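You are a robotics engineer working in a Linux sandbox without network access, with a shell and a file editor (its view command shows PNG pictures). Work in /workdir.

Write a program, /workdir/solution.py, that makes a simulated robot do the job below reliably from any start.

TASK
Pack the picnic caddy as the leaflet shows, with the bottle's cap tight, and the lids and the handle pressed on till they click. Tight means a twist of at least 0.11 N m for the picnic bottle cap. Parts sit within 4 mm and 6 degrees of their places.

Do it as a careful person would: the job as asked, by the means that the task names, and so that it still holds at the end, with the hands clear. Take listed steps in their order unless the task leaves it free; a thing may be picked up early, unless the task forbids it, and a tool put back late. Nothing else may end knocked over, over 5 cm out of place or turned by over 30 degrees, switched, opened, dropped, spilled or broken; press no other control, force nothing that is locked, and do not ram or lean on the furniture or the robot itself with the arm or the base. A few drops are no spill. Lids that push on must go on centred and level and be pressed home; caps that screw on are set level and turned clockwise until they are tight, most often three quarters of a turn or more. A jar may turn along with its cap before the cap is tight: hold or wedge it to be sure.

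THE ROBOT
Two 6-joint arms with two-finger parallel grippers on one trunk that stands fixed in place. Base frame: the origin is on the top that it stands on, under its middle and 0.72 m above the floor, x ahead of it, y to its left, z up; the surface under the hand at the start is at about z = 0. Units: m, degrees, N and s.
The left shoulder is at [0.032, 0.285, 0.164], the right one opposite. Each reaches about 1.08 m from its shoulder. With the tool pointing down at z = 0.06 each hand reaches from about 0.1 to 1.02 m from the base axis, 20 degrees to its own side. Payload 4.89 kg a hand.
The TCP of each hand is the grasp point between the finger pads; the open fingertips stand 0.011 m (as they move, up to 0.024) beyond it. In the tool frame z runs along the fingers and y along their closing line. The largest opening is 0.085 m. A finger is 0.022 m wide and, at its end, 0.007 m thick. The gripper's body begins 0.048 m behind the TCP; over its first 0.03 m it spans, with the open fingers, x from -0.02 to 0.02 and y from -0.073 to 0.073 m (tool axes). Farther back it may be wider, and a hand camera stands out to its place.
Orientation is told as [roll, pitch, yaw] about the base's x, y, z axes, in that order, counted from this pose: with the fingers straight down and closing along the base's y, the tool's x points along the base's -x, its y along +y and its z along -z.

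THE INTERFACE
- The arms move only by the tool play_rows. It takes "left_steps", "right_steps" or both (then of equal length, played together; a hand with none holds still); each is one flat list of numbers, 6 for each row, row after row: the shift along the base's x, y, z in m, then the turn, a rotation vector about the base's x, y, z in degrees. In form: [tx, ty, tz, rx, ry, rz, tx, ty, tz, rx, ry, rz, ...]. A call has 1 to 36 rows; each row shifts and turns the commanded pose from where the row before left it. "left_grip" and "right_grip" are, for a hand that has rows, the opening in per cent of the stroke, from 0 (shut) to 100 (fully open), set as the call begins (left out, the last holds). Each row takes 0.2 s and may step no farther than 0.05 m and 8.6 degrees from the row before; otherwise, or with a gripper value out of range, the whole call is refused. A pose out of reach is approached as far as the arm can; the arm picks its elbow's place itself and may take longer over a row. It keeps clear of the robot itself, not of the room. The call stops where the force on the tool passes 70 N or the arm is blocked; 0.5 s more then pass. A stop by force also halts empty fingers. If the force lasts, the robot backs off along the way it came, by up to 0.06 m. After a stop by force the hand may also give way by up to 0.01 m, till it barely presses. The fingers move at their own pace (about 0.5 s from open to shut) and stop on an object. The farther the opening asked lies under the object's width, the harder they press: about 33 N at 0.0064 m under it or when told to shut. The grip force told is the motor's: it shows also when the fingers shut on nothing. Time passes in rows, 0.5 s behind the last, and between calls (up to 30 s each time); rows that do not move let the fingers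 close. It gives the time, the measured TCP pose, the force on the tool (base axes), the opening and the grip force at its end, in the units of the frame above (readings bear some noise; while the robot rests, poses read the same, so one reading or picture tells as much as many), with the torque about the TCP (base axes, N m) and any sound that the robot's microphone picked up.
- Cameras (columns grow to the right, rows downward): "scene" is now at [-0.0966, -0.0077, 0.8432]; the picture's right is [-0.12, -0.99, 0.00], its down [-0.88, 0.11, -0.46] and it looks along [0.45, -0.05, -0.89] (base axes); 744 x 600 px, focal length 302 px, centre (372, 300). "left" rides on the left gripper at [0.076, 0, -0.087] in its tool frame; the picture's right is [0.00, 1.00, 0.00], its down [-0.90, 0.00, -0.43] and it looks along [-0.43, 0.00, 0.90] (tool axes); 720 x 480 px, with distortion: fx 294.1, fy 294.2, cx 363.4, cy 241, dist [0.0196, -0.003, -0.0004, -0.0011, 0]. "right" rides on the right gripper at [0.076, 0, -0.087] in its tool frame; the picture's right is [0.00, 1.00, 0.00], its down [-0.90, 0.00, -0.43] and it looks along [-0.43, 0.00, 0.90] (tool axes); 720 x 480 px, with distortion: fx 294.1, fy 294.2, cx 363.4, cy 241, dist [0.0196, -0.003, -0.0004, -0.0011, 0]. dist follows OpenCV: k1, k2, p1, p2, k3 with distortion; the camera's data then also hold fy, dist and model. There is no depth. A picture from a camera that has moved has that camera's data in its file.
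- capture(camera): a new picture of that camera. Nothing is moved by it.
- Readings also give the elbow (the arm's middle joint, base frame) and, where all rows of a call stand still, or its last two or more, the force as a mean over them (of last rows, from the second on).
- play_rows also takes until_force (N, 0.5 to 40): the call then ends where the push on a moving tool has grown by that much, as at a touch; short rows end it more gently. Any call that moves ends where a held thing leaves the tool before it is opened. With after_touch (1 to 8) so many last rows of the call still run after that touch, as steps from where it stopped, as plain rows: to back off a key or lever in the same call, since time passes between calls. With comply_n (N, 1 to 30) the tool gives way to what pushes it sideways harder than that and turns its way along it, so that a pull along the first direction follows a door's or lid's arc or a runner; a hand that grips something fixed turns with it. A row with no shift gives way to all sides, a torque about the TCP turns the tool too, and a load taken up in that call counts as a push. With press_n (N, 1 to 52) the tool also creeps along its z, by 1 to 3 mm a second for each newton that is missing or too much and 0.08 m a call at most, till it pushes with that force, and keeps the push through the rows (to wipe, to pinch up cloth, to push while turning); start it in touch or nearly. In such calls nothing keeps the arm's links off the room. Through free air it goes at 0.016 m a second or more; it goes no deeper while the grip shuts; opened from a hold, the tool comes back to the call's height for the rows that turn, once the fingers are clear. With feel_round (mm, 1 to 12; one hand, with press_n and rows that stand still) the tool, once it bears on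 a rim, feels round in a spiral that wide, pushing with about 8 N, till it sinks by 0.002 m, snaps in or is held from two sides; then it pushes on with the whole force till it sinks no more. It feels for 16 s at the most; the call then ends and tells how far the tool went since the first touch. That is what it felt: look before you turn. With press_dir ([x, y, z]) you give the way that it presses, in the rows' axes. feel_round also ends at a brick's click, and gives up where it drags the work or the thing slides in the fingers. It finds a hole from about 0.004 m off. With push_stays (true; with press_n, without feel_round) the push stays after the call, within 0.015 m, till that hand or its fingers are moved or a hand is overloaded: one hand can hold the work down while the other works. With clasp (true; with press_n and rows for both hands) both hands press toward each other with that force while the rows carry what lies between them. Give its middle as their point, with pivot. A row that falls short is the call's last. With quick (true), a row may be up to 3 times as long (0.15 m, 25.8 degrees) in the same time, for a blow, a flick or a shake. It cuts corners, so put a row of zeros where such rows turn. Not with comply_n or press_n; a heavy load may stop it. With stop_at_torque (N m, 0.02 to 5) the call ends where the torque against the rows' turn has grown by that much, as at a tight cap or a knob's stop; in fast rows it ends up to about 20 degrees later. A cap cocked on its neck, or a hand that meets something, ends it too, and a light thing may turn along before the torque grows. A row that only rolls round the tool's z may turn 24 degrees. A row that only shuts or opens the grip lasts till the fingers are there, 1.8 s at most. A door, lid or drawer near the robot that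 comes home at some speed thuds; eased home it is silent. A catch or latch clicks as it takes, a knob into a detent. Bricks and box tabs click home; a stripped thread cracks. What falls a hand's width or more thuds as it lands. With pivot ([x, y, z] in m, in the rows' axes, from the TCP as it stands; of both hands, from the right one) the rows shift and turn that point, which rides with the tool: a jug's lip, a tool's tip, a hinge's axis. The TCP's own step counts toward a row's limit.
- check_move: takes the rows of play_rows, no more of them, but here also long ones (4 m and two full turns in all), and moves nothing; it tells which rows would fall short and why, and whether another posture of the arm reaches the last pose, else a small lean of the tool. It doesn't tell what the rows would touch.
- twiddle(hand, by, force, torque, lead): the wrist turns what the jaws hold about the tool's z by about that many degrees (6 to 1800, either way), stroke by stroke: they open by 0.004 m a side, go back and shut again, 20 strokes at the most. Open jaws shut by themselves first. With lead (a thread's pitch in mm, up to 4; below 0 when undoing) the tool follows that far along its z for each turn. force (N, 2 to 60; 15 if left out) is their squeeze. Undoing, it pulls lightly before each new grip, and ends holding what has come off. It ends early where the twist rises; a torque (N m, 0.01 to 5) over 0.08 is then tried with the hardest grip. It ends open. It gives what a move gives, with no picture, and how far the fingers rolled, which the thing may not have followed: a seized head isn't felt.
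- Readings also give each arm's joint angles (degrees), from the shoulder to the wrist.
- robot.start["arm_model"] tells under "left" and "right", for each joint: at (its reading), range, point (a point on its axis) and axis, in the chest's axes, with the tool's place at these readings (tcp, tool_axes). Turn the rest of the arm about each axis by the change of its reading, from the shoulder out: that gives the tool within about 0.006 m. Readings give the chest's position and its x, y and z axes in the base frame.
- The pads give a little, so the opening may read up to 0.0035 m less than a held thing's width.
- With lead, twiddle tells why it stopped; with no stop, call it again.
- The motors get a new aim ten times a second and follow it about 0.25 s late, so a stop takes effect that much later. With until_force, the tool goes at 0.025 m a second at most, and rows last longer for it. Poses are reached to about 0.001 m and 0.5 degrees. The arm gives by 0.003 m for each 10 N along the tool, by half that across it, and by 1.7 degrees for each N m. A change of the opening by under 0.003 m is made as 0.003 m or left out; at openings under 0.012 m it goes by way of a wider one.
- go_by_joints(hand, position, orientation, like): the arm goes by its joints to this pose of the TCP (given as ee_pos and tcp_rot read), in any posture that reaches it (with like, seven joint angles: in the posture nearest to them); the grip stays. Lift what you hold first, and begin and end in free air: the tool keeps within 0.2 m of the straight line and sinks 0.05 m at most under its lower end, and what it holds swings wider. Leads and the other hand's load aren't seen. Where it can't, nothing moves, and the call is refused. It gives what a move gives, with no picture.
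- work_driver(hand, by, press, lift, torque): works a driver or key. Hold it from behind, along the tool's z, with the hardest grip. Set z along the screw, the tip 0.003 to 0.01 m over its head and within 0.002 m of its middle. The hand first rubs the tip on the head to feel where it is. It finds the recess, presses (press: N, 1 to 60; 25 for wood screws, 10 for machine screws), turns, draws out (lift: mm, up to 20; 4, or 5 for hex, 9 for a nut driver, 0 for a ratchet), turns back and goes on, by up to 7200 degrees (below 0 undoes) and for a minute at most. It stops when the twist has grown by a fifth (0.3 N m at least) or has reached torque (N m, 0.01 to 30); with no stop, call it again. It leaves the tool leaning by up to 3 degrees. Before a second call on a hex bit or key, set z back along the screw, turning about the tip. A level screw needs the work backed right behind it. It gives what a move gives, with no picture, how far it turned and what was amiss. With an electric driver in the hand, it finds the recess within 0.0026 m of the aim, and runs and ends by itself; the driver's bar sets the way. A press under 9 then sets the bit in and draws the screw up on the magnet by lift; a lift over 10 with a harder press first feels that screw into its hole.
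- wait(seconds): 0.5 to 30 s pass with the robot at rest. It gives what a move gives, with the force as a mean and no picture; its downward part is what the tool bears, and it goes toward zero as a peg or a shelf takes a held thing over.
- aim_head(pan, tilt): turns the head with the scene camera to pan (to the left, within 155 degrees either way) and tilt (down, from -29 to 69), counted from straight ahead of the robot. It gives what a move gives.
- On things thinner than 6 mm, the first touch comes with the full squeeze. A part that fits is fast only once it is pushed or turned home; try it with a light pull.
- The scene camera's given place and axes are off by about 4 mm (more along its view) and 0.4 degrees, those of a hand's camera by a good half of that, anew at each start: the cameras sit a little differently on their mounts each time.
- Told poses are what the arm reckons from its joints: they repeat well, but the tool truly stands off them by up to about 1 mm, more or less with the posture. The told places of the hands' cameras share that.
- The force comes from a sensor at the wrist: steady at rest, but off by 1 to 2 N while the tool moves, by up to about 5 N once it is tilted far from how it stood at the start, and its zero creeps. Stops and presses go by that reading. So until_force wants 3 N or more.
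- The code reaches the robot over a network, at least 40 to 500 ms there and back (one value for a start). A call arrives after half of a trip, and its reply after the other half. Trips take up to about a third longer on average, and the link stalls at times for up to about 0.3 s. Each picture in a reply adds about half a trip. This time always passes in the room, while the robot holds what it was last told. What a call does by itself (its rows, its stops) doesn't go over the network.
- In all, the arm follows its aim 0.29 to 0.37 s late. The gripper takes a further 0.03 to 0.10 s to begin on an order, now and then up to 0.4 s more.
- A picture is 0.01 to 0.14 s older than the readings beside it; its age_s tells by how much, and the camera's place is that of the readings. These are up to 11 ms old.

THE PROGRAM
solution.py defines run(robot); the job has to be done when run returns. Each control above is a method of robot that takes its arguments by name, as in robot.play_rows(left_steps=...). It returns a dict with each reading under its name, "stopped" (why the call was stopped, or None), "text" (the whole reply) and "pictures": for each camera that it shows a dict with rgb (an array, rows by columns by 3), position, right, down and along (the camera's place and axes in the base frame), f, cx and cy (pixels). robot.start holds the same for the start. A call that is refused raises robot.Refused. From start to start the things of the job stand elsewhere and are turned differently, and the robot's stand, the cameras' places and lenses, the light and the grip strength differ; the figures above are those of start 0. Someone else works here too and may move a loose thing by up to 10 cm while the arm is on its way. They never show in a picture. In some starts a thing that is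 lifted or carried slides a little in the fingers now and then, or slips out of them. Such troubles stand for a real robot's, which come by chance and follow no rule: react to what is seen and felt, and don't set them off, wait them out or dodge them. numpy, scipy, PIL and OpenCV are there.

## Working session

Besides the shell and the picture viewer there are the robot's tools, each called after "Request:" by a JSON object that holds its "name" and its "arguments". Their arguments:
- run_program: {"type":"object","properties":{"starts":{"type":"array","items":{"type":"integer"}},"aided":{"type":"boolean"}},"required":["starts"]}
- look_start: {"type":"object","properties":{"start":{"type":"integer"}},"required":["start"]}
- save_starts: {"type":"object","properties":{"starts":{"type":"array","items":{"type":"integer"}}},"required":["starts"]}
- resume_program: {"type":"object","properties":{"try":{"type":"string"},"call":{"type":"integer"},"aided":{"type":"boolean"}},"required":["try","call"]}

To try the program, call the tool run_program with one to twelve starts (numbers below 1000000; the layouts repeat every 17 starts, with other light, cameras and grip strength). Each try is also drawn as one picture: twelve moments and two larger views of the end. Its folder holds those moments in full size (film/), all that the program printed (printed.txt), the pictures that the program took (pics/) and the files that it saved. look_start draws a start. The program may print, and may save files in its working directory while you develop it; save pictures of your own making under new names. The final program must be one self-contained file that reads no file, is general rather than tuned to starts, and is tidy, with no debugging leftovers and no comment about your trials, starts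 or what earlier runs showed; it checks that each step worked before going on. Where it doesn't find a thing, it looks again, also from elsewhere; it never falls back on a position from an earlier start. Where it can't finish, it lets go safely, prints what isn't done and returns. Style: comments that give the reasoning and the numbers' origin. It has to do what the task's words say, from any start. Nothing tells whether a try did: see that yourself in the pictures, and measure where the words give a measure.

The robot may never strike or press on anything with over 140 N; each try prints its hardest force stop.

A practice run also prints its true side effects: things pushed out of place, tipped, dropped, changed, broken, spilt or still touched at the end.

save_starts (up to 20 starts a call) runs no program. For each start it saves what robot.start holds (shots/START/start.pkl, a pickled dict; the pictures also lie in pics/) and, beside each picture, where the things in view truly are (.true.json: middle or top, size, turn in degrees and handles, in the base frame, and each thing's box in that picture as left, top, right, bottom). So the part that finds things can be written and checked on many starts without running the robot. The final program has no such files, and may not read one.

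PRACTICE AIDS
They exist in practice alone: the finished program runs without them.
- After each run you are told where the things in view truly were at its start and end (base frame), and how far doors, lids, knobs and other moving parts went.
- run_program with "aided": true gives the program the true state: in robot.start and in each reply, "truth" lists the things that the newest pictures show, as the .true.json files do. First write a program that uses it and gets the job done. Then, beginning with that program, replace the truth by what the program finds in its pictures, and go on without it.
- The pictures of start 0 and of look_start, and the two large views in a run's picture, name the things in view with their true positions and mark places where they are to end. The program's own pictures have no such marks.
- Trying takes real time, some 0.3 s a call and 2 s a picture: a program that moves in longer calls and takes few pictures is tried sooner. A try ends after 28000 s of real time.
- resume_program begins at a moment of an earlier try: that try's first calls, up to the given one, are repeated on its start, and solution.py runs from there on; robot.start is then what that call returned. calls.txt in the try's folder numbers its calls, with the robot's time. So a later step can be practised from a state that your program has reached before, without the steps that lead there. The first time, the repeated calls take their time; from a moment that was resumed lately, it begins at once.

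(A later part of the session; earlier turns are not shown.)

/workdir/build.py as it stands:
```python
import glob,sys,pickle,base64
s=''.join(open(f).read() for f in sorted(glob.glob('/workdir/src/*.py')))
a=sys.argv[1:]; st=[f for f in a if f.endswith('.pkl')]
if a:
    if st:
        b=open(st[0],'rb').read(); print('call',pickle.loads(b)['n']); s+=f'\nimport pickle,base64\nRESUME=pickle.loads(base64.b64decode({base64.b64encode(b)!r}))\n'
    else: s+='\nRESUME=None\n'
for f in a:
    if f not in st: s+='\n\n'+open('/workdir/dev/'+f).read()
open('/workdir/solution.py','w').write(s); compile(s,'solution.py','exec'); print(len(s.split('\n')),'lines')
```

```bash
cd /workdir && awk '/== pack the handle/{f=1} f' runs/046_start227/log.txt | cut -c1-190 | head -60; for r in runs/0[234]*/; do [ -f $r/log.txt ] && awk -v r=$r '/== pack the handle/{f=1} /== pack the (spoon|fork|small|medium|large|b)/{f=0} f&&/^   short/{gsub(/[\[\]]/,""); s=s" "int($4+0.5)} END{if(s) printf "%s%s; ", substr(r,6,12), s}' $r/log.txt; done | cut -c1-3000
```

```text
== pack the handle
   plan right lean 10 cost 1.32
#356 t=671 play_ l n=24  p=[293.7 361.7 700.2] F=[-0.6  0.8  0. ] T=[-0.09 -0.1  -0.03] w=73.5/0   
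#357 t=672 play_ r n=2 {'right_grip': 100.0} p=[ 294.  -362.3  699.8] F=[ 0.2  0.6 -0.1] T=[-0.09  0.04 -0.01] w=85.1/0   
#359 t=676 play_ r n=16  p=[ 419.3 -348.2  270. ] F=[-0.8 -0.3 -0.9] T=[ 0.01 -0.1  -0.03] w=85.1/0   
#360 capture right shot80
     fit handle d=[ 0.   -0.13 -0.  ] r=[-0.25  0.   -0.42] share=0.77 n=74 err=[-0.  -0.9 -2.8]
     fit handle d=[ 0.   -0.14 -0.  ] r=[-0.25 -0.   -0.43] share=0.77 n=74 err=[-0.  -0.9 -2.8]
     fit handle d=[-0.   -3.55 -0.  ] r=[ 0.18  0.   -0.01] share=0.26 n=100 err=[ 7.  -0.9 -2.9]
     fit handle d=[-0.   -0.72 -0.  ] r=[ 0.14 -0.   -1.6 ] share=0.15 n=100 err=[ 9.9 -0.8 -3.2]
     fit handle d=[-0.01  3.92 -0.01] r=[-0.68  0.    0.87] share=0.28 n=99 err=[-6.5 -0.9 -2.9]
     fit handle d=[ 0.    1.91 -0.  ] r=[0.41 0.   0.36] share=0.22 n=99 err=[-8.5 -0.9 -3.1]
#361 t=678 play_ r n=3  p=[ 420.  -348.5  254.8] F=[-0.1  0.5  0.2] T=[-0.06  0.02 -0.04] w=85.1/0   
#362 capture right shot81
     fit handle d=[-0.    0.22 -0.  ] r=[ 0.13  0.   -0.01] share=0.81 n=66 err=[ 0.2 -0.9 -2.8]
     fit handle d=[-0.    0.22 -0.  ] r=[ 0.13  0.   -0.01] share=0.81 n=66 err=[ 0.2 -0.9 -2.8]
     fit handle d=[-0.   -3.45 -0.  ] r=[ 0.56 -0.   -0.05] share=0.24 n=97 err=[ 7.  -0.9 -2.9]
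     fit handle d=[-0.    0.09 -0.  ] r=[-0.21 -0.    0.13] share=0.10 n=101 err=[10.5 -0.9 -3.3]
     fit handle d=[ 0.01  4.54 -0.02] r=[-1.06  0.   -0.46] share=0.26 n=92 err=[-6.  -0.9 -2.8]
     fit handle d=[ 0.    2.   -0.01] r=[ 0.69 -0.    0.3 ] share=0.21 n=100 err=[-8.5 -0.9 -3.1]
#363 t=680 play_ r n=9 {'until_force': 6, 'right_grip': 39.412} p=[ 420.5 -348.2  215.1] F=[-0.1  0.  -0.1] T=[-0.02  0.   -0.03] w=33.6/0   
#364 t=682 play_ r n=2 {'right_grip': 4.118} p=[ 420.5 -348.2  215.2] F=[ 0.1 -0.3 -0.5] T=[ 0.03  0.03 -0.04] w=10.9/23   
#365 t=684 play_ r n=8  p=[ 420.  -348.4  269.9] F=[-1.   0.8 -1.6] T=[-0.15 -0.12 -0.03] w=10.9/23   
#367 t=693 play_ r n=36  p=[465.7 -42.8 311.1] F=[ 0.1  0.7 -0.4] T=[-0.13  0.    0.  ] w=10.9/23   
#368 t=694 play_ r n=2  p=[465.1 -41.8 301. ] F=[-0.1  0.5 -0.9] T=[-0.08 -0.02 -0.01] w=10.9/23   
#369 capture right shot82
     fit handle d=[ 1.05 -0.06 -0.07] r=[0.57 0.22 0.05] share=0.76 n=53 err=[-0.3 -1.  -2.1]
     fit caddy d=[ 0.32  0.52 -0.02] r=[0.   0.   0.01] share=0.77 n=90 err=[-0.4 -0.2  0.2]
#370 t=698 play_ r n=8 {'until_force': 8} p=[466.4 -40.5 262.2] F=[-0.7  0.3 -1.1] T=[-0.06 -0.11  0.  ] w=10.9/23   
#371 capture right shot83
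     fit caddy d=[ 0.28 -0.49 -0.02] r=[0. 0. 0.] share=0.76 n=83 err=[0.1 0.1 0.1]
#372 t=700 play_ r n=5 {'until_force': 4} p=[466.4 -41.4 254.9] F=[ 0.3  0.1 -1. ] T=[-0.01  0.03  0.03] w=10.9/23   
#373 t=702 play_ r n=3 {'until_force': 4} p=[465.5 -40.  251.5] F=[ 0.   0.5 -0.1] T=[-0.1   0.    0.02] w=10.9/23   
#374 t=703 play_ r n=3 {'until_force': 4} p=[466.4 -40.1 248.1] F=[ 0.4  0.7 -0.8] T=[-0.12  0.06  0.02] w=10.9/23   
#375 t=707 play_ r n=21 {'until_force': 4} p=[466.3 -40.8 218.6] F=[ 0.   0.8 -0.1] T=[-0.07 -0.01  0.02] w=10.9/23 STOP stopped in row 17 (right hand): the force on the tool change  
   short [0.32 1.12 2.17]
#376 t=709 play_ r n=6 {'press_n': 15, 'press_dir': [0, 0, -1]} p=[467.3 -40.3 218. ] F=[-0.7 -1.1 14.8] T=[-0.04  0.02  0.01] w=10.9/23   [-0.67 -0.01 13.99]
#377 t=712 play_ r n=6 {'press_n': 25, 'press_dir': [0, 0, -1]} p=[466.1 -40.8 215.1] F=[-4.4 -2.  22.5] T=[-0.04  0.08  0.01] w=10.9/23  {'heard': 'snap'} [-4.13 -1.59 21.94]
#378 t=714 play_ r n=2 {'right_grip': 27.647} p=[465.8 -40.8 215. ] F=[ 0.2  0.8 -0.2] T=[-0.13  0.02  0.01] w=23.4/0   
#379 t=716 play_ r n=6  p=[465.7 -40.7 270.5] F=[-0.3  0.3 -0.6] T=[-0.05 -0.06  0.01] w=23.4/0   
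#382 t=721 play_ r n=20  p=[ 294.1 -361.8  699.9] F=[ 0.3 -0.1 -1. ] T=[ 0.01  0.06 -0.02] w=23.4/0   
020_start0/ 2; 020_start13/ 2; 020_start7/ 3; 023_start38/ 3; 023_start46/ 2; 024_start53/ 3; 024_start54/ 2; 024_start64/ 2; 027_start69/ 2; 027_start76/ 2; 027_start77/ 2; 027_start78/ 2; 030_start15/ 3; 030_start3/ 4; 031_start100 2; 031_start101 29 4; 031_start87/ 3; 031_start90/ 3; 031_start96/ 2; 031_start99/ 2; 032_start4/ 1 40 3; 032_start8/ -2 29 30 30 30 30 4; 035_start10/ 31 4; 035_start2/ 2; 035_start6/ 0 28 4; 035_start7/ 0 29 3; 035_start9/ 4; 036_start11/ 2; 036_start5/ 0 33 0; 037_start10/ 31 3; 037_start7/ 2 30 4; 039_start205 2; 040_start205 29 30 30 30 30 30 30 30 30 30 30 30 30 30 30 31 29 30 30 30 30 30 31 29 4; 040_start208 29 30 30 30 30 30 30 30 30 30 30 30 31 29 30 30 30 30 30 30 30 30 31 29 4; 040_start7/ 29 30 30 30 30 30 30 30 31 29 30 31 29 31 30 29 30 30 30 30 4; 046_start227 2; 
```

```bash
cd /workdir && export OMP_NUM_THREADS=1 && python build.py && cmp solution.py dev/final_v3.py && echo same && wc -l src/*.py && cat src/85_handle.py
```

```text
2093 lines
same
    21 src/00_head.py
   137 src/10_kin.py
   128 src/20_parts.py
   174 src/30_room.py
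   196 src/40_plan.py
   357 src/50_see.py
   173 src/60_find.py
   122 src/70_arms.py
   257 src/80_table.py
   333 src/85_handle.py
   194 src/90_job.py
  2092 total


# ======================================================================================
# Taking a part and setting it down
# ======================================================================================
class Seat:
    """A place for a part: its pose in the frame of its host, or of the table if that is None, and
    how deep it goes in or on. The final one is where the leaflet shows it."""

    def __init__(self, host, local, depth=0.025, final=False):
        self.host, self.local, self.depth, self.final = host, local, depth, final
        self.rise = depth + 0.055  # from so high the camera sees half of the mouth past the part

    @property
    def pose(self):
        return self.host.pose @ self.local if self.host else self.local

    def holds(self, part):
        return lean_of(part.pose) < 5 and np.linalg.norm((part.pose - self.pose)[:3, 3]) < 0.004


class Hold:
    """A part in a hand, on its way to a seat."""

    def __init__(self, table, plan, seat):
        self.table, self.arms, self.seat = table, table.arms, seat
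        self.hand, self.part, self.grip = plan.hand, plan.part, plan.grip
        self.within = np.linalg.inv(self.arms.tool(self.hand)) @ self.part.pose
        self.taken = self.within  # how it sat when it was taken, or after it last slid
        self.width, self.origin = self.arms.opening(self.hand), Seat(None, self.part.pose)
        self.pads = frame((tip_reach(self.width) - 0.008) * UP)  # where they press, in the tool's frame

    def track(self):
        """Lets the part's model follow the tool; the fingers tell whether it is still there."""
        self.part.pose = self.arms.tool(self.hand) @ self.within
        if self.arms.opening(self.hand) < self.width - 0.003:
            self.table.hold = None
            raise self.table.lose(self.part, "has slipped out of the fingers", self.seat)

    def move(self, pose, step, **options):
        """Takes the part straight to this pose; a round one keeps its turn about its own axis."""
        if self.part.is_round:
            tilt = Rotation.align_vectors(pose[:3, 2], self.part.pose[:3, 2])[0]
            pose = frame(pose[:3, 3], tilt.as_matrix() @ self.part.pose[:3, :3])
        stopped = self.arms.straight(self.hand, pose @ np.linalg.inv(self.within), step, **options)
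        self.track()
        return stopped

    def lower(self, spot, depth):
        """Lowers the part's foot toward a spot that lies so deep behind a rim, and tells whether it bore.
        Friction leaves the wrist half a degree off, which is up to 2 mm at a long part's foot.
        So on the way to the rim the foot is set right again and again, by shifts alone."""
        for height in (depth + 0.008, depth + 0.005, depth + 0.002):
            if self.move(frame(spot + height * UP, self.part.pose[:3, :3]), 0.002, until_force=4):
                return True
        return bool(self.move(shifted(self.part.pose, -(depth + 0.01) * UP), 0.002, until_force=4))

    def inspect(self, view):
        """Measures how the part sits in the fingers. Mostly that is as it was taken, within the
        doubts of that moment; a wider search is believed only where it fits clearly better."""
        tool = self.arms.tool(self.hand)
        pads = tool @ self.pads
        self.part.pose = tool @ self.taken
        near = [2.0, 1.0, 0.3, 0.1, 0.2, 0] if self.part.is_round else [2.0, 1.0, 0.3, 1.5, 1.0, 0.3]
        if not is_level(self.origin.pose):  # the way it lay was less well known than that it stood
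            near = np.maximum(near, [0, 0, 1.5, 0.5, 1.5, 0.5])
        pose, share, _ = fit(self.part, [view], self.table.things, near, (6, 4, 2, 1.5), pads)
        if self.part.is_round:  # a flat part is seen edge on, which does not tell how far it has slid
            wide = np.maximum(near, [4, 0, 4, 0, 5, 0])
            slid, slid_share, _ = fit(self.part, [view], self.table.things, wide, (14, 9, 6, 4, 2, 1.5), pads)
            if slid_share > share + 0.2:
                pose = slid
                self.taken = np.linalg.inv(tool) @ pose
        self.part.pose, self.within = pose, np.linalg.inv(tool) @ pose

    def carry(self, seat):
        """Carries the part to over its seat, with the wrist turned to where there is most room."""
        spins = np.arange(0, 360, 10) if self.part.is_round else [0]
        tools = np.array([seat.pose @ frame(axes=rot_z(spin)) @ np.linalg.inv(self.within) for spin in spins])
        others = [thing for thing in self.table.things if thing is not self.part]
        strain = pose_strain(self.hand, others, self.arms.capsules(self.hand), tools,
                             [(0.004, self.grip.release), (seat.rise, self.grip.width)])  # pads may skim the table
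        over = solve_joints(self.hand, [shifted(tool, seat.rise * UP) for tool in tools])[0]
        home = solve_joints(self.hand, tools)[0]
        costs = smoothed(strain) + abs(over - self.arms.joints(self.hand)).max(1) / 900
        if not any(self.table.go(self.hand, over[i], home[i]) for i in np.argsort(costs)[:12] if np.isfinite(costs[i])):
            raise Setback(f"there is no way to carry the {self.part.kind} to its place")

    def aim(self, seat):
        """Brings the part square over its seat. Both are measured by the same camera, so that what
        it and the arm are off by drops out: the part from high up, where nothing hides its foot,
        and the caddy until two looks in a row agree."""
        self.lift(seat.rise - self.short(seat))
        view = self.arms.look(self.hand)
        self.inspect(view)
        self.table.see_caddy(view)
        if seat.host is not self.table.caddy:
            self.table.see_packed([view], seat.host)
        for _ in range(4):
            before = seat.pose
            self.move(shifted(before, (seat.depth + 0.015) * UP), 0.006, until_force=8)
            self.table.see_caddy(self.arms.look(self.hand))
            if np.linalg.norm((seat.pose - before)[:2, 3]) < 0.0015:
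                return
        raise Setback("the caddy does not keep still")

    def is_over(self, seat):
        return abs(self.part.pose - seat.pose)[:2].max() < 0.02

    def short(self, seat):
        """How far the part is from being home, if it has not slid in the fingers."""
        return (self.part.pose - seat.pose)[2, 3]

    def goes_in(self, seat, aside=0.0):
        """Lowers the part so far aside of its seat, and tells whether it got home; else it is lifted clear."""
        self.lower(seat.pose[:3, 3] + aside, seat.depth)
        if 0.003 < self.short(seat) < seat.depth - 0.006:  # stuck; drawn out, it could take its host along
            self.move(shifted(self.part.pose, -seat.depth * UP), 0.002, until_force=12)
        if self.short(seat) < 0.4 * seat.depth:
            return True
        if self.short(seat) < seat.depth - 0.006 and not self.part.is_round:
            # It may be home and have slid a long way in the fingers. A touch beside the slot will tell.
            self.lift(seat.rise - self.short(seat))
            self.lower(apply(seat.pose, [0, 0.005, 0]), seat.depth)
        if self.short(seat) > seat.depth - 0.006:
            # Its foot stands on the rim, which tells how far it has slid in the fingers.
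            slide = frame(self.arms.tool(self.hand)[2, :3] * (seat.depth - self.short(seat)))
            self.taken, self.within = slide @ self.taken, slide @ self.within
            self.track()
        self.lift(seat.depth + 0.012 - self.short(seat))
        return False

    def swing(self, seat, degrees):
        """Supposes that the part has swung between the pads by so much more, and sets it upright for that."""
        self.within = self.pads @ frame(axes=rot_y(degrees)) @ np.linalg.inv(self.pads) @ self.within
        self.move(shifted(seat.pose, (seat.depth + 0.012) * UP), 0.004, until_force=8)

    def insert(self, seat):
        """Puts the part into its seat: twice by sight, then by trying a spiral of spots round
        that, about as far apart as the part has play. Sliding about would only drag the work."""
        pitch = 0.0008 if self.part.is_round else 0.00055
        for count in (1, 15):
            self.aim(seat)
            # The golden angle spreads the spots evenly.
            if any(self.goes_in(seat, rot_z(137.5 * i) @ [pitch * np.sqrt(i), 0, 0]) for i in range(count)):
                return
        if not self.part.is_round:
            # The camera hardly sees a flat part swing between the pads. So swings of up to 6 degrees
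            # are tried, either way by turns; half a degree is a fork's 1 mm of play.
            self.aim(seat)
            for i in range(1, 25):
                self.swing(seat, 0.5 * i * (-1) ** i)
                if self.goes_in(seat):
                    return
            self.swing(seat, -6)
        raise Setback(f"the {self.part.kind} does not go into its place")

    def lift(self, height):
        if height > 0.005:
            self.move(shifted(self.part.pose, height * UP), 0.008)

    def let_go(self):
        self.arms.set_opening(self.hand, self.grip.release)
        self.table.hold = None
        if self.grip.by_edges:  # straight up, fingers beside a stem would catch its head
            self.arms.straight(self.hand, self.arms.tool(self.hand) @ frame(-0.025 * UP), 0.008)
        self.arms.straight(self.hand, shifted(self.arms.tool(self.hand), HOVER * UP))

    def set_down(self, seat):
        """Leaves the part in a seat that is not its final one."""
        self.seat = seat
        if not self.is_over(seat):
            self.carry(seat)
        if seat.host:
            self.insert(seat)
        else:
            self.move(shifted(seat.pose, (seat.depth + 0.015) * UP), 0.006, until_force=8)
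            if not self.lower(seat.pose[:3, 3], seat.depth):
                raise Setback(f"there is nothing under the {self.part.kind} to set it on")
        self.part.pose = frame([*self.part.pose[:2, 3], seat.pose[2, 3]], seat.pose[:3, :3])
        self.let_go()


def come_over(table, plans, rise):
    """Carries out the best of the plans that has paths as far as just over its part, and gives it
    with the tool's pose at the part set right by what the camera shows from there."""
    arms = table.arms
    for plan in sorted(plans, key=lambda plan: plan.cost + 0.4 * sum(map(plan.is_like, table.tried)))[:24]:
        part, hand = plan.part, plan.hand
        if find_paths(plan, table.things, {side: arms.joints(side) for side in HANDS}, rise):
            arms.follow(table.sweep(OTHER[hand]), plan.park)
            arms.set_opening(hand, STROKE)
            if arms.allows(hand, np.vstack([plan.approach, plan.onward[0]]), plan.onward):
                break
    else:
        return None
    table.tried.append(plan)
    arms.follow(table.sweep(hand), plan.approach)
    tool_on_part = np.linalg.inv(part.pose) @ plan.pick
    for look in range(5):  # two looks in a row have to agree, since someone may be moving the part
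        before, view = part.middle, arms.look(hand)
        if part in table.packed:
            table.see_caddy(view)
            table.see_packed([view], part)
        else:
            table.see_loose(view, part)
        plan.pick = part.pose @ tool_on_part
        if look and np.linalg.norm(part.middle - before) < 0.0015:
            return plan
        arms.straight(hand, shifted(plan.pick, (HOVER - 0.015) * UP), 0.008)
    raise Setback(f"the {part.kind} does not keep still")


def close_on(table, plan):
    """Goes down from over the part and grips it; if that fails, goes up again."""
    arms, hand, grip = table.arms, plan.hand, plan.grip
    stopped = arms.straight(hand, plan.pick, 0.005, grip.approach, until_force=6)
    if stopped and (arms.tool(hand) - plan.pick)[2, 3] > 0.002:  # less than that is a touch of the table
        fault = "is not as it seemed: the fingers met something"
    else:
        if grip.by_edges and not stopped:  # fingertips that do not skim the table ride over a thin part
            arms.straight(hand, shifted(plan.pick, -0.004 * UP), 0.0007, until_force=3)
        arms.set_opening(hand, max(grip.width - 0.008, 0))  # 6.4 mm under the width gives the full squeeze
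        if -0.0035 < arms.opening(hand) - grip.width < 0.002:
            return
        fault = "was not between the fingers"
        arms.set_opening(hand, grip.approach)
    arms.straight(hand, shifted(plan.pick, HOVER * UP))
    raise table.lose(plan.part, fault)


def take(table, parts, seat, choices=None):
    """Takes whichever of the parts is easiest to bring to the seat, and tells whether any could be."""
    plans = [plan for part in parts for plan in transfer_plans(table.things, part, seat.pose, seat.rise, choices)]
    plan = come_over(table, plans, seat.rise)
    if plan is not None:
        close_on(table, plan)
        table.hold = Hold(table, plan, seat)
        table.hold.lift(HOVER)
    return plan is not None


def reach(table, part, most_lean=45):
    """Brings a hand over a part that is to stay where it is, as plumb as there is room for."""
    choices = [grip for grip in GRIPS[part.kind] if abs(grip.lean) <= most_lean and not grip.by_edges]
    return come_over(table, transfer_plans(table.things, part, part.pose, HOVER, choices), HOVER)


def touch_top(arms, hand, part):
    """Lowers the shut fingertips onto the middle of a part, and tells whether they met its top."""
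    axes = arms.tool(hand)[:3, :3]
    touch = frame(apply(part.pose, part.height * UP) - tip_reach(0) * axes[:, 2], axes)
    arms.straight(hand, shifted(touch, 0.025 * UP), 0.008, 0.0)
    return bool(arms.straight(hand, shifted(touch, -0.006 * UP), 0.002, until_force=4))


def feel_which_way_up(table, part):
    """A tub is open at its top and a lid or cap is shut there; if the fingertips find it
    otherwise, the part stands on its head."""
    turned_over = frame(part.height * UP, rot_y(180))
    if lean_of(part.pose) > 90:
        part.pose = part.pose @ turned_over
    plan = reach(table, part, 0)
    if plan is not None:
        if touch_top(table.arms, plan.hand, part) == (part.kind in TUBS):
            part.pose = part.pose @ turned_over
        table.arms.straight(plan.hand, shifted(plan.pick, HOVER * UP))
        table.unsure.remove(part.kind)


def free_spots(things, ground, count):
    """Spots on the ground that both hands reach, with the most room round them."""
    grid = np.stack(np.meshgrid(np.arange(0.2, 0.61, 0.02), np.arange(-0.3, 0.51, 0.02), 0.02), -1).reshape(-1, 3)
    inside = np.array([cv2.pointPolygonTest(ground, spot[:2], True) for spot in grid])
    # Close to its own footing an arm is clumsy, and close to the table's edge a part could roll off.
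    room = np.min([room_at(grid, things, 0.3), room_at(grid, []) / 2, inside], axis=0)
    spots = []
    for _ in range(count):
        spots.append(grid[room.argmax(), :2])
        room[np.linalg.norm(grid[:, :2] - spots[-1], axis=1) < 0.13] = -1
    return spots


def stopovers(table, part, seat):
    """Yields places where a part can be left for a fresh grip that leads on to its seat, each with
    the grips to take it there: upright ones, then ones on its side. Cutlery does not stand on the
    table, but the handle's slot holds it."""
    others = [thing for thing in table.things if thing is not part]
    spots = free_spots(others, table.ground, 5)

    def on_table(rests, yaws):
        poses = placed(rests, np.array([[*spot, yaw, index] for spot in spots for yaw in yaws
                                        for index in range(len(rests))]))
        return [Seat(None, pose) for pose in poses
                if all(thing.distance(apply(pose, part.skin)).min() > 0.02 for thing in others)]

    def leads_to(stop, goals):
        return any(transfer_plans(others, Thing(part.kind, stop.pose), goal.pose, goal.rise) for goal in goals)

    def within_reach(stops, choices):
        return (stop for stop in stops if transfer_plans(others, part, stop.pose, stop.rise, choices))

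    if part.is_round:
        upright = on_table([np.eye(4)], [0])
    else:
        upright = [Seat(table.caddy, frame(WELL_FLOOR * UP, rot_z(turn)), CADDY_TOP - WELL_FLOOR)
                   for turn in (0, 180) if part.kind != "handle"]
    upright = [stop for stop in upright if leads_to(stop, [seat])]
    yield from ((stop, None) for stop in within_reach(upright, None))
    picks = sorted(transfer_plans(others, part, part.pose, HOVER, any_grips(part)), key=lambda plan: plan.cost)
    choices = list(dict.fromkeys(plan.grip for plan in picks))[:6]
    goals = upright[:2] + [seat] * (part.kind not in table.unsure)
    lying = on_table([rest for rest in resting_poses(part.kind, FALLEN) if not is_level(rest)], np.arange(0, 360, 45))
    if choices:
        yield from ((stop, choices) for stop in within_reach(lying, choices) if leads_to(stop, goals))


def fetch(table, kind, seat):
    """Takes a part of this kind with a grip that will do for its seat. One that lies badly is
    first set down elsewhere, as often as it takes to turn it the right way up."""
    for _ in range(5):
        parts = [part for part in table.loose if part.kind == kind]
        part = min(parts, key=lambda part: lean_of(part.pose))
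        if kind in table.unsure and is_level(part.pose):
            feel_which_way_up(table, part)
        if kind not in table.unsure and take(table, parts, seat):
            return
        stops = itertools.islice(stopovers(table, part, seat), 10)  # where ten have no path, none has
        stop = next((stop for stop, choices in stops if take(table, [part], stop, choices)), None)
        if stop is None:
            break
        table.hold.set_down(stop)
    raise Impasse(f"there is no way to take the {kind}")
```

```bash
cd /workdir && cat src/90_job.py
```

```text
# ======================================================================================
# The job
# ======================================================================================
CLICKING = LIDS + ("handle",)
PUSHES = (15, 25, 35, 45, 52)  # N: push fits are told to take 5 to 45, and the robot gives up to 52
CAP_START, CAP_HOME, CAP_PITCH = 0.154, 0.148, 0.003  # its foot's heights on the bottle, felt with the arm
TIGHT = 0.17  # N m: half as much again as the task asks, for what the sensor may be off by


def seat_for(table, kind):
    """Where the next part of this kind belongs."""
    if kind == "cap":  # it meets the thread 12 mm below the bottle's mouth
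        host, place, depth = table.packed_of("bottle"), CAP_START * UP, 0.012
    elif kind in LIDS:  # its skirt meets the rim 10 mm before it is home
        host = table.packed_of(kind.replace("lid", "tub"))
        place, depth = (host.height - 0.010) * UP, 0.010
    elif kind == "beaker" and table.packed_of(kind):  # the second one's shoulder rests on the first one's rim
        host, place, depth = table.packed_of(kind), 0.037 * UP, 0.031
    else:
        x, y = (WELLS.get(kind) or SLOTS[kind])[:2]
        host, place, depth = table.caddy, [x * MM, y * MM, WELL_FLOOR], CADDY_TOP - WELL_FLOOR
    return Seat(host, frame(place), depth, final=True)


def push_till_click(arms, hand, clicks, forces):
    """Pushes down harder and harder until more than so many clicks have been heard."""
    for force in forces:
        if arms.clicks > clicks or arms.press(hand, force, np.zeros((6, 6))):
            break
    return arms.clicks > clicks


def pack(table, kind):
    """Puts a part of this kind in its place."""
    arms, seat = table.arms, seat_for(table, kind)
    if table.hold and table.hold.part.kind != kind:
        table.hold.set_down(table.hold.origin)
    if table.hold is None:
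        fetch(table, kind, seat)
    hold, part, clicks = table.hold, table.hold.part, arms.clicks
    hold.seat = seat
    try:
        hold.carry(seat)
        hold.insert(seat)
    except Setback:
        # A fresh grip may do better. But a flat part would not find its rack again from afar.
        if table.hold and table.caddy and (part.is_round or hold.is_over(hold.origin)):
            hold.set_down(hold.origin)
        raise
    # While it is held, it stays level. More than 35 N would make it slide in the fingers.
    if kind in CLICKING and push_till_click(arms, hold.hand, clicks, PUSHES[:1 if hold.grip.by_edges else 3]):
        table.fast.add(part)
    table.put(part, frame(seat.pose[:3, 3], rot_z(yaw_of(part.pose))))
    hold.let_go()
    if part not in table.fast:  # a click is proof enough; the others have to show in their place
        view = arms.look(hold.hand)
        table.see_caddy(view)
        if not (table.see_packed([view], part)
                or table.see_packed(table.look_over(hold.hand, part.middle, (0.25, 0.25, 0.25)), part)):
            raise table.lose(part, "is not in its place", seat)


def reach_packed(table, part, most_lean):
    plan = reach(table, part, most_lean)
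    if plan is None:
        raise Setback(f"there is no way to reach the {part.kind}")
    return plan


def press_home(table, part):
    """Presses on the middle of a part with the shut fingertips."""
    arms, plan = table.arms, reach_packed(table, part, 45)
    clicks = arms.clicks
    clicked = touch_top(arms, plan.hand, part) and push_till_click(arms, plan.hand, clicks, PUSHES)
    arms.straight(plan.hand, shifted(plan.pick, HOVER * UP))
    if not clicked:  # then it is hardly seated as it should be
        raise table.lose(part, "does not click", seat_for(table, part.kind))
    table.fast.add(part)


def clockwise_roll(arms, hand):
    """The last joint's angle, counted clockwise as seen from above; the left arm is a mirror image."""
    return arms.joints(hand)[5] * MIRROR[hand][1]


def free_rolls(table, hand):
    """The range of clockwise rolls, round the present one, over which a hand on the cap has room."""
    joints, now = table.arms.joints(hand), clockwise_roll(table.arms, hand)
    rolls = np.arange(JOINT_LOW[5] + 6, JOINT_HIGH[5] - 5, 5.0)
    others = [thing for thing in table.things if thing.kind not in ("bottle", "cap")]
    sweep = Sweep(hand, others, table.arms.capsules(hand), table.arms.opening(hand) + 0.012)
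    blocked = rolls[sweep.slack([np.r_[joints[:5], roll * MIRROR[hand][1]] for roll in rolls]).min(1) < 0.004]
    return max([rolls[0], *(blocked[blocked < now] + 5)]), min([rolls[-1], *(blocked[blocked > now] - 5)])


def tighten(table, cap):
    """Turns the cap clockwise, stroke by stroke, until it resists with the twist asked for. A push
    from above wedges the bottle against the floor of its well, so that it does not turn along."""
    arms = table.arms
    plan = reach_packed(table, cap, 0)
    hand, grip = plan.hand, plan.grip
    roll = functools.partial(clockwise_roll, arms, hand)
    home = table.packed_of("bottle").pose[2, 3] + CAP_HOME
    close_on(table, plan)
    low, high = free_rolls(table, hand)
    low = max(low, min(roll(), high - 215))  # a stroke is 210 degrees at most
    first_roll, turned, stopped = roll(), 0.0, None
    for _ in range(20):
        start = roll()  # one call to a grip, because its stop counts the twist from where it began
        rows = [[0, 0, 0, 0, 0, -6]] * int(np.clip((high - start) / 6, 0, 35)) + [[0] * 6]
        # The thread is two turns long. Well past that the bottle is turning along, and needs more push.
        stopped = arms.press(hand, 20 if turned < 1000 else 35, rows, stop_at_torque=TIGHT)
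        turned += roll() - start
        arms.set_opening(hand, grip.release)
        if stopped or turned > 1500:
            break
        sunk = min(CAP_PITCH * turned / 360, cap.pose[2, 3] - home)
        rolls = np.linspace(roll(), low, int(abs(roll() - low) / 20) + 2)
        arms.straight(hand, shifted(plan.pick, (0.003 - sunk) * UP) @ frame(axes=rot_z(rolls[0] - first_roll)))
        arms.rows(hand, [[0, 0, 0, 0, 0, -step] for step in np.diff(rolls)])
        arms.straight(hand, shifted(plan.pick, -sunk * UP) @ frame(axes=rot_z(low - first_roll)))
        arms.set_opening(hand, grip.width - 0.008)
    arms.straight(hand, shifted(arms.tool(hand), (HOVER - 0.015) * UP))
    # A cap that is cocked on its neck resists too, but it stands higher than one that is home.
    cap.pose = frame([*cap.pose[:2, 3], (cap.pose[2, 3] + home) / 2])
    table.put(cap, fit(cap, [arms.look(hand)], table.things, [1, 1, 3, 0, 0, 0], (8, 5, 3, 2, 1.5))[0])
    if "torque" not in str(stopped) or cap.pose[2, 3] > home + 0.003:
        raise Setback("the cap is not tight yet")
    table.fast.add(cap)


def steps_left(table):
    """What the leaflet still asks for, in its order, as (words, function, argument)."""
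    packed, steps = list(table.packed), []
    for kind in PARTS:
        part = next((part for part in packed if part.kind == kind), None)
        if part is None:
            steps.append((f"pack the {kind}", pack, kind))
        else:
            packed.remove(part)
        if kind == "cap" and part not in table.fast:
            steps.append(("tighten the cap", tighten, part))
        if kind in CLICKING and part not in table.fast:
            steps.append((f"press the {kind} home", press_home, part))
    return steps


def leave(table):
    """Sets down whatever is still in a hand and takes both hands away."""
    for _ in range(3):
        try:
            if table.hold:
                table.hold.set_down(table.hold.origin)
            for hand in HANDS:
                table.park(hand)
            return
        except Setback as setback:
            print(f"Setback: {setback}.")
    if table.hold:  # there is no way back, so it is lowered till it bears on whatever is under it
        hand, part = table.hold.hand, table.hold.part
        lowest = apply(part.pose, part.skin)[:, 2].min()
        table.arms.straight(hand, shifted(table.arms.tool(hand), -lowest * UP), 0.005, until_force=4)
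        table.hold.let_go()


def work(table):
    """Takes the steps in turn. After a setback it finds what was lost and begins the step anew."""
    setbacks = collections.Counter()  # for each step; seven allow for a slip, a moved part and some new grips
    while (steps := steps_left(table)) and setbacks[len(steps)] < 7:
        words, step, argument = steps[0]
        due = ["caddy"] + PARTS[:len(table.packed) + 1]
        try:
            if table.ground is None:
                table.first_survey()
            elif table.lost or table.missing(due):
                table.find(due)
            else:
                step(table, argument)
                table.tried = []
        except Setback as setback:
            print(f"Setback: {setback}.")
            setbacks[len(steps)] += setback.weight


def run(robot):
    table = Table(Arms(robot))
    try:
        work(table)
    finally:
        leave(table)
        undone = [words for words, _, _ in steps_left(table)]
        print("Not done: " + ", ".join(undone) + "." if undone else "The caddy is packed.")
```

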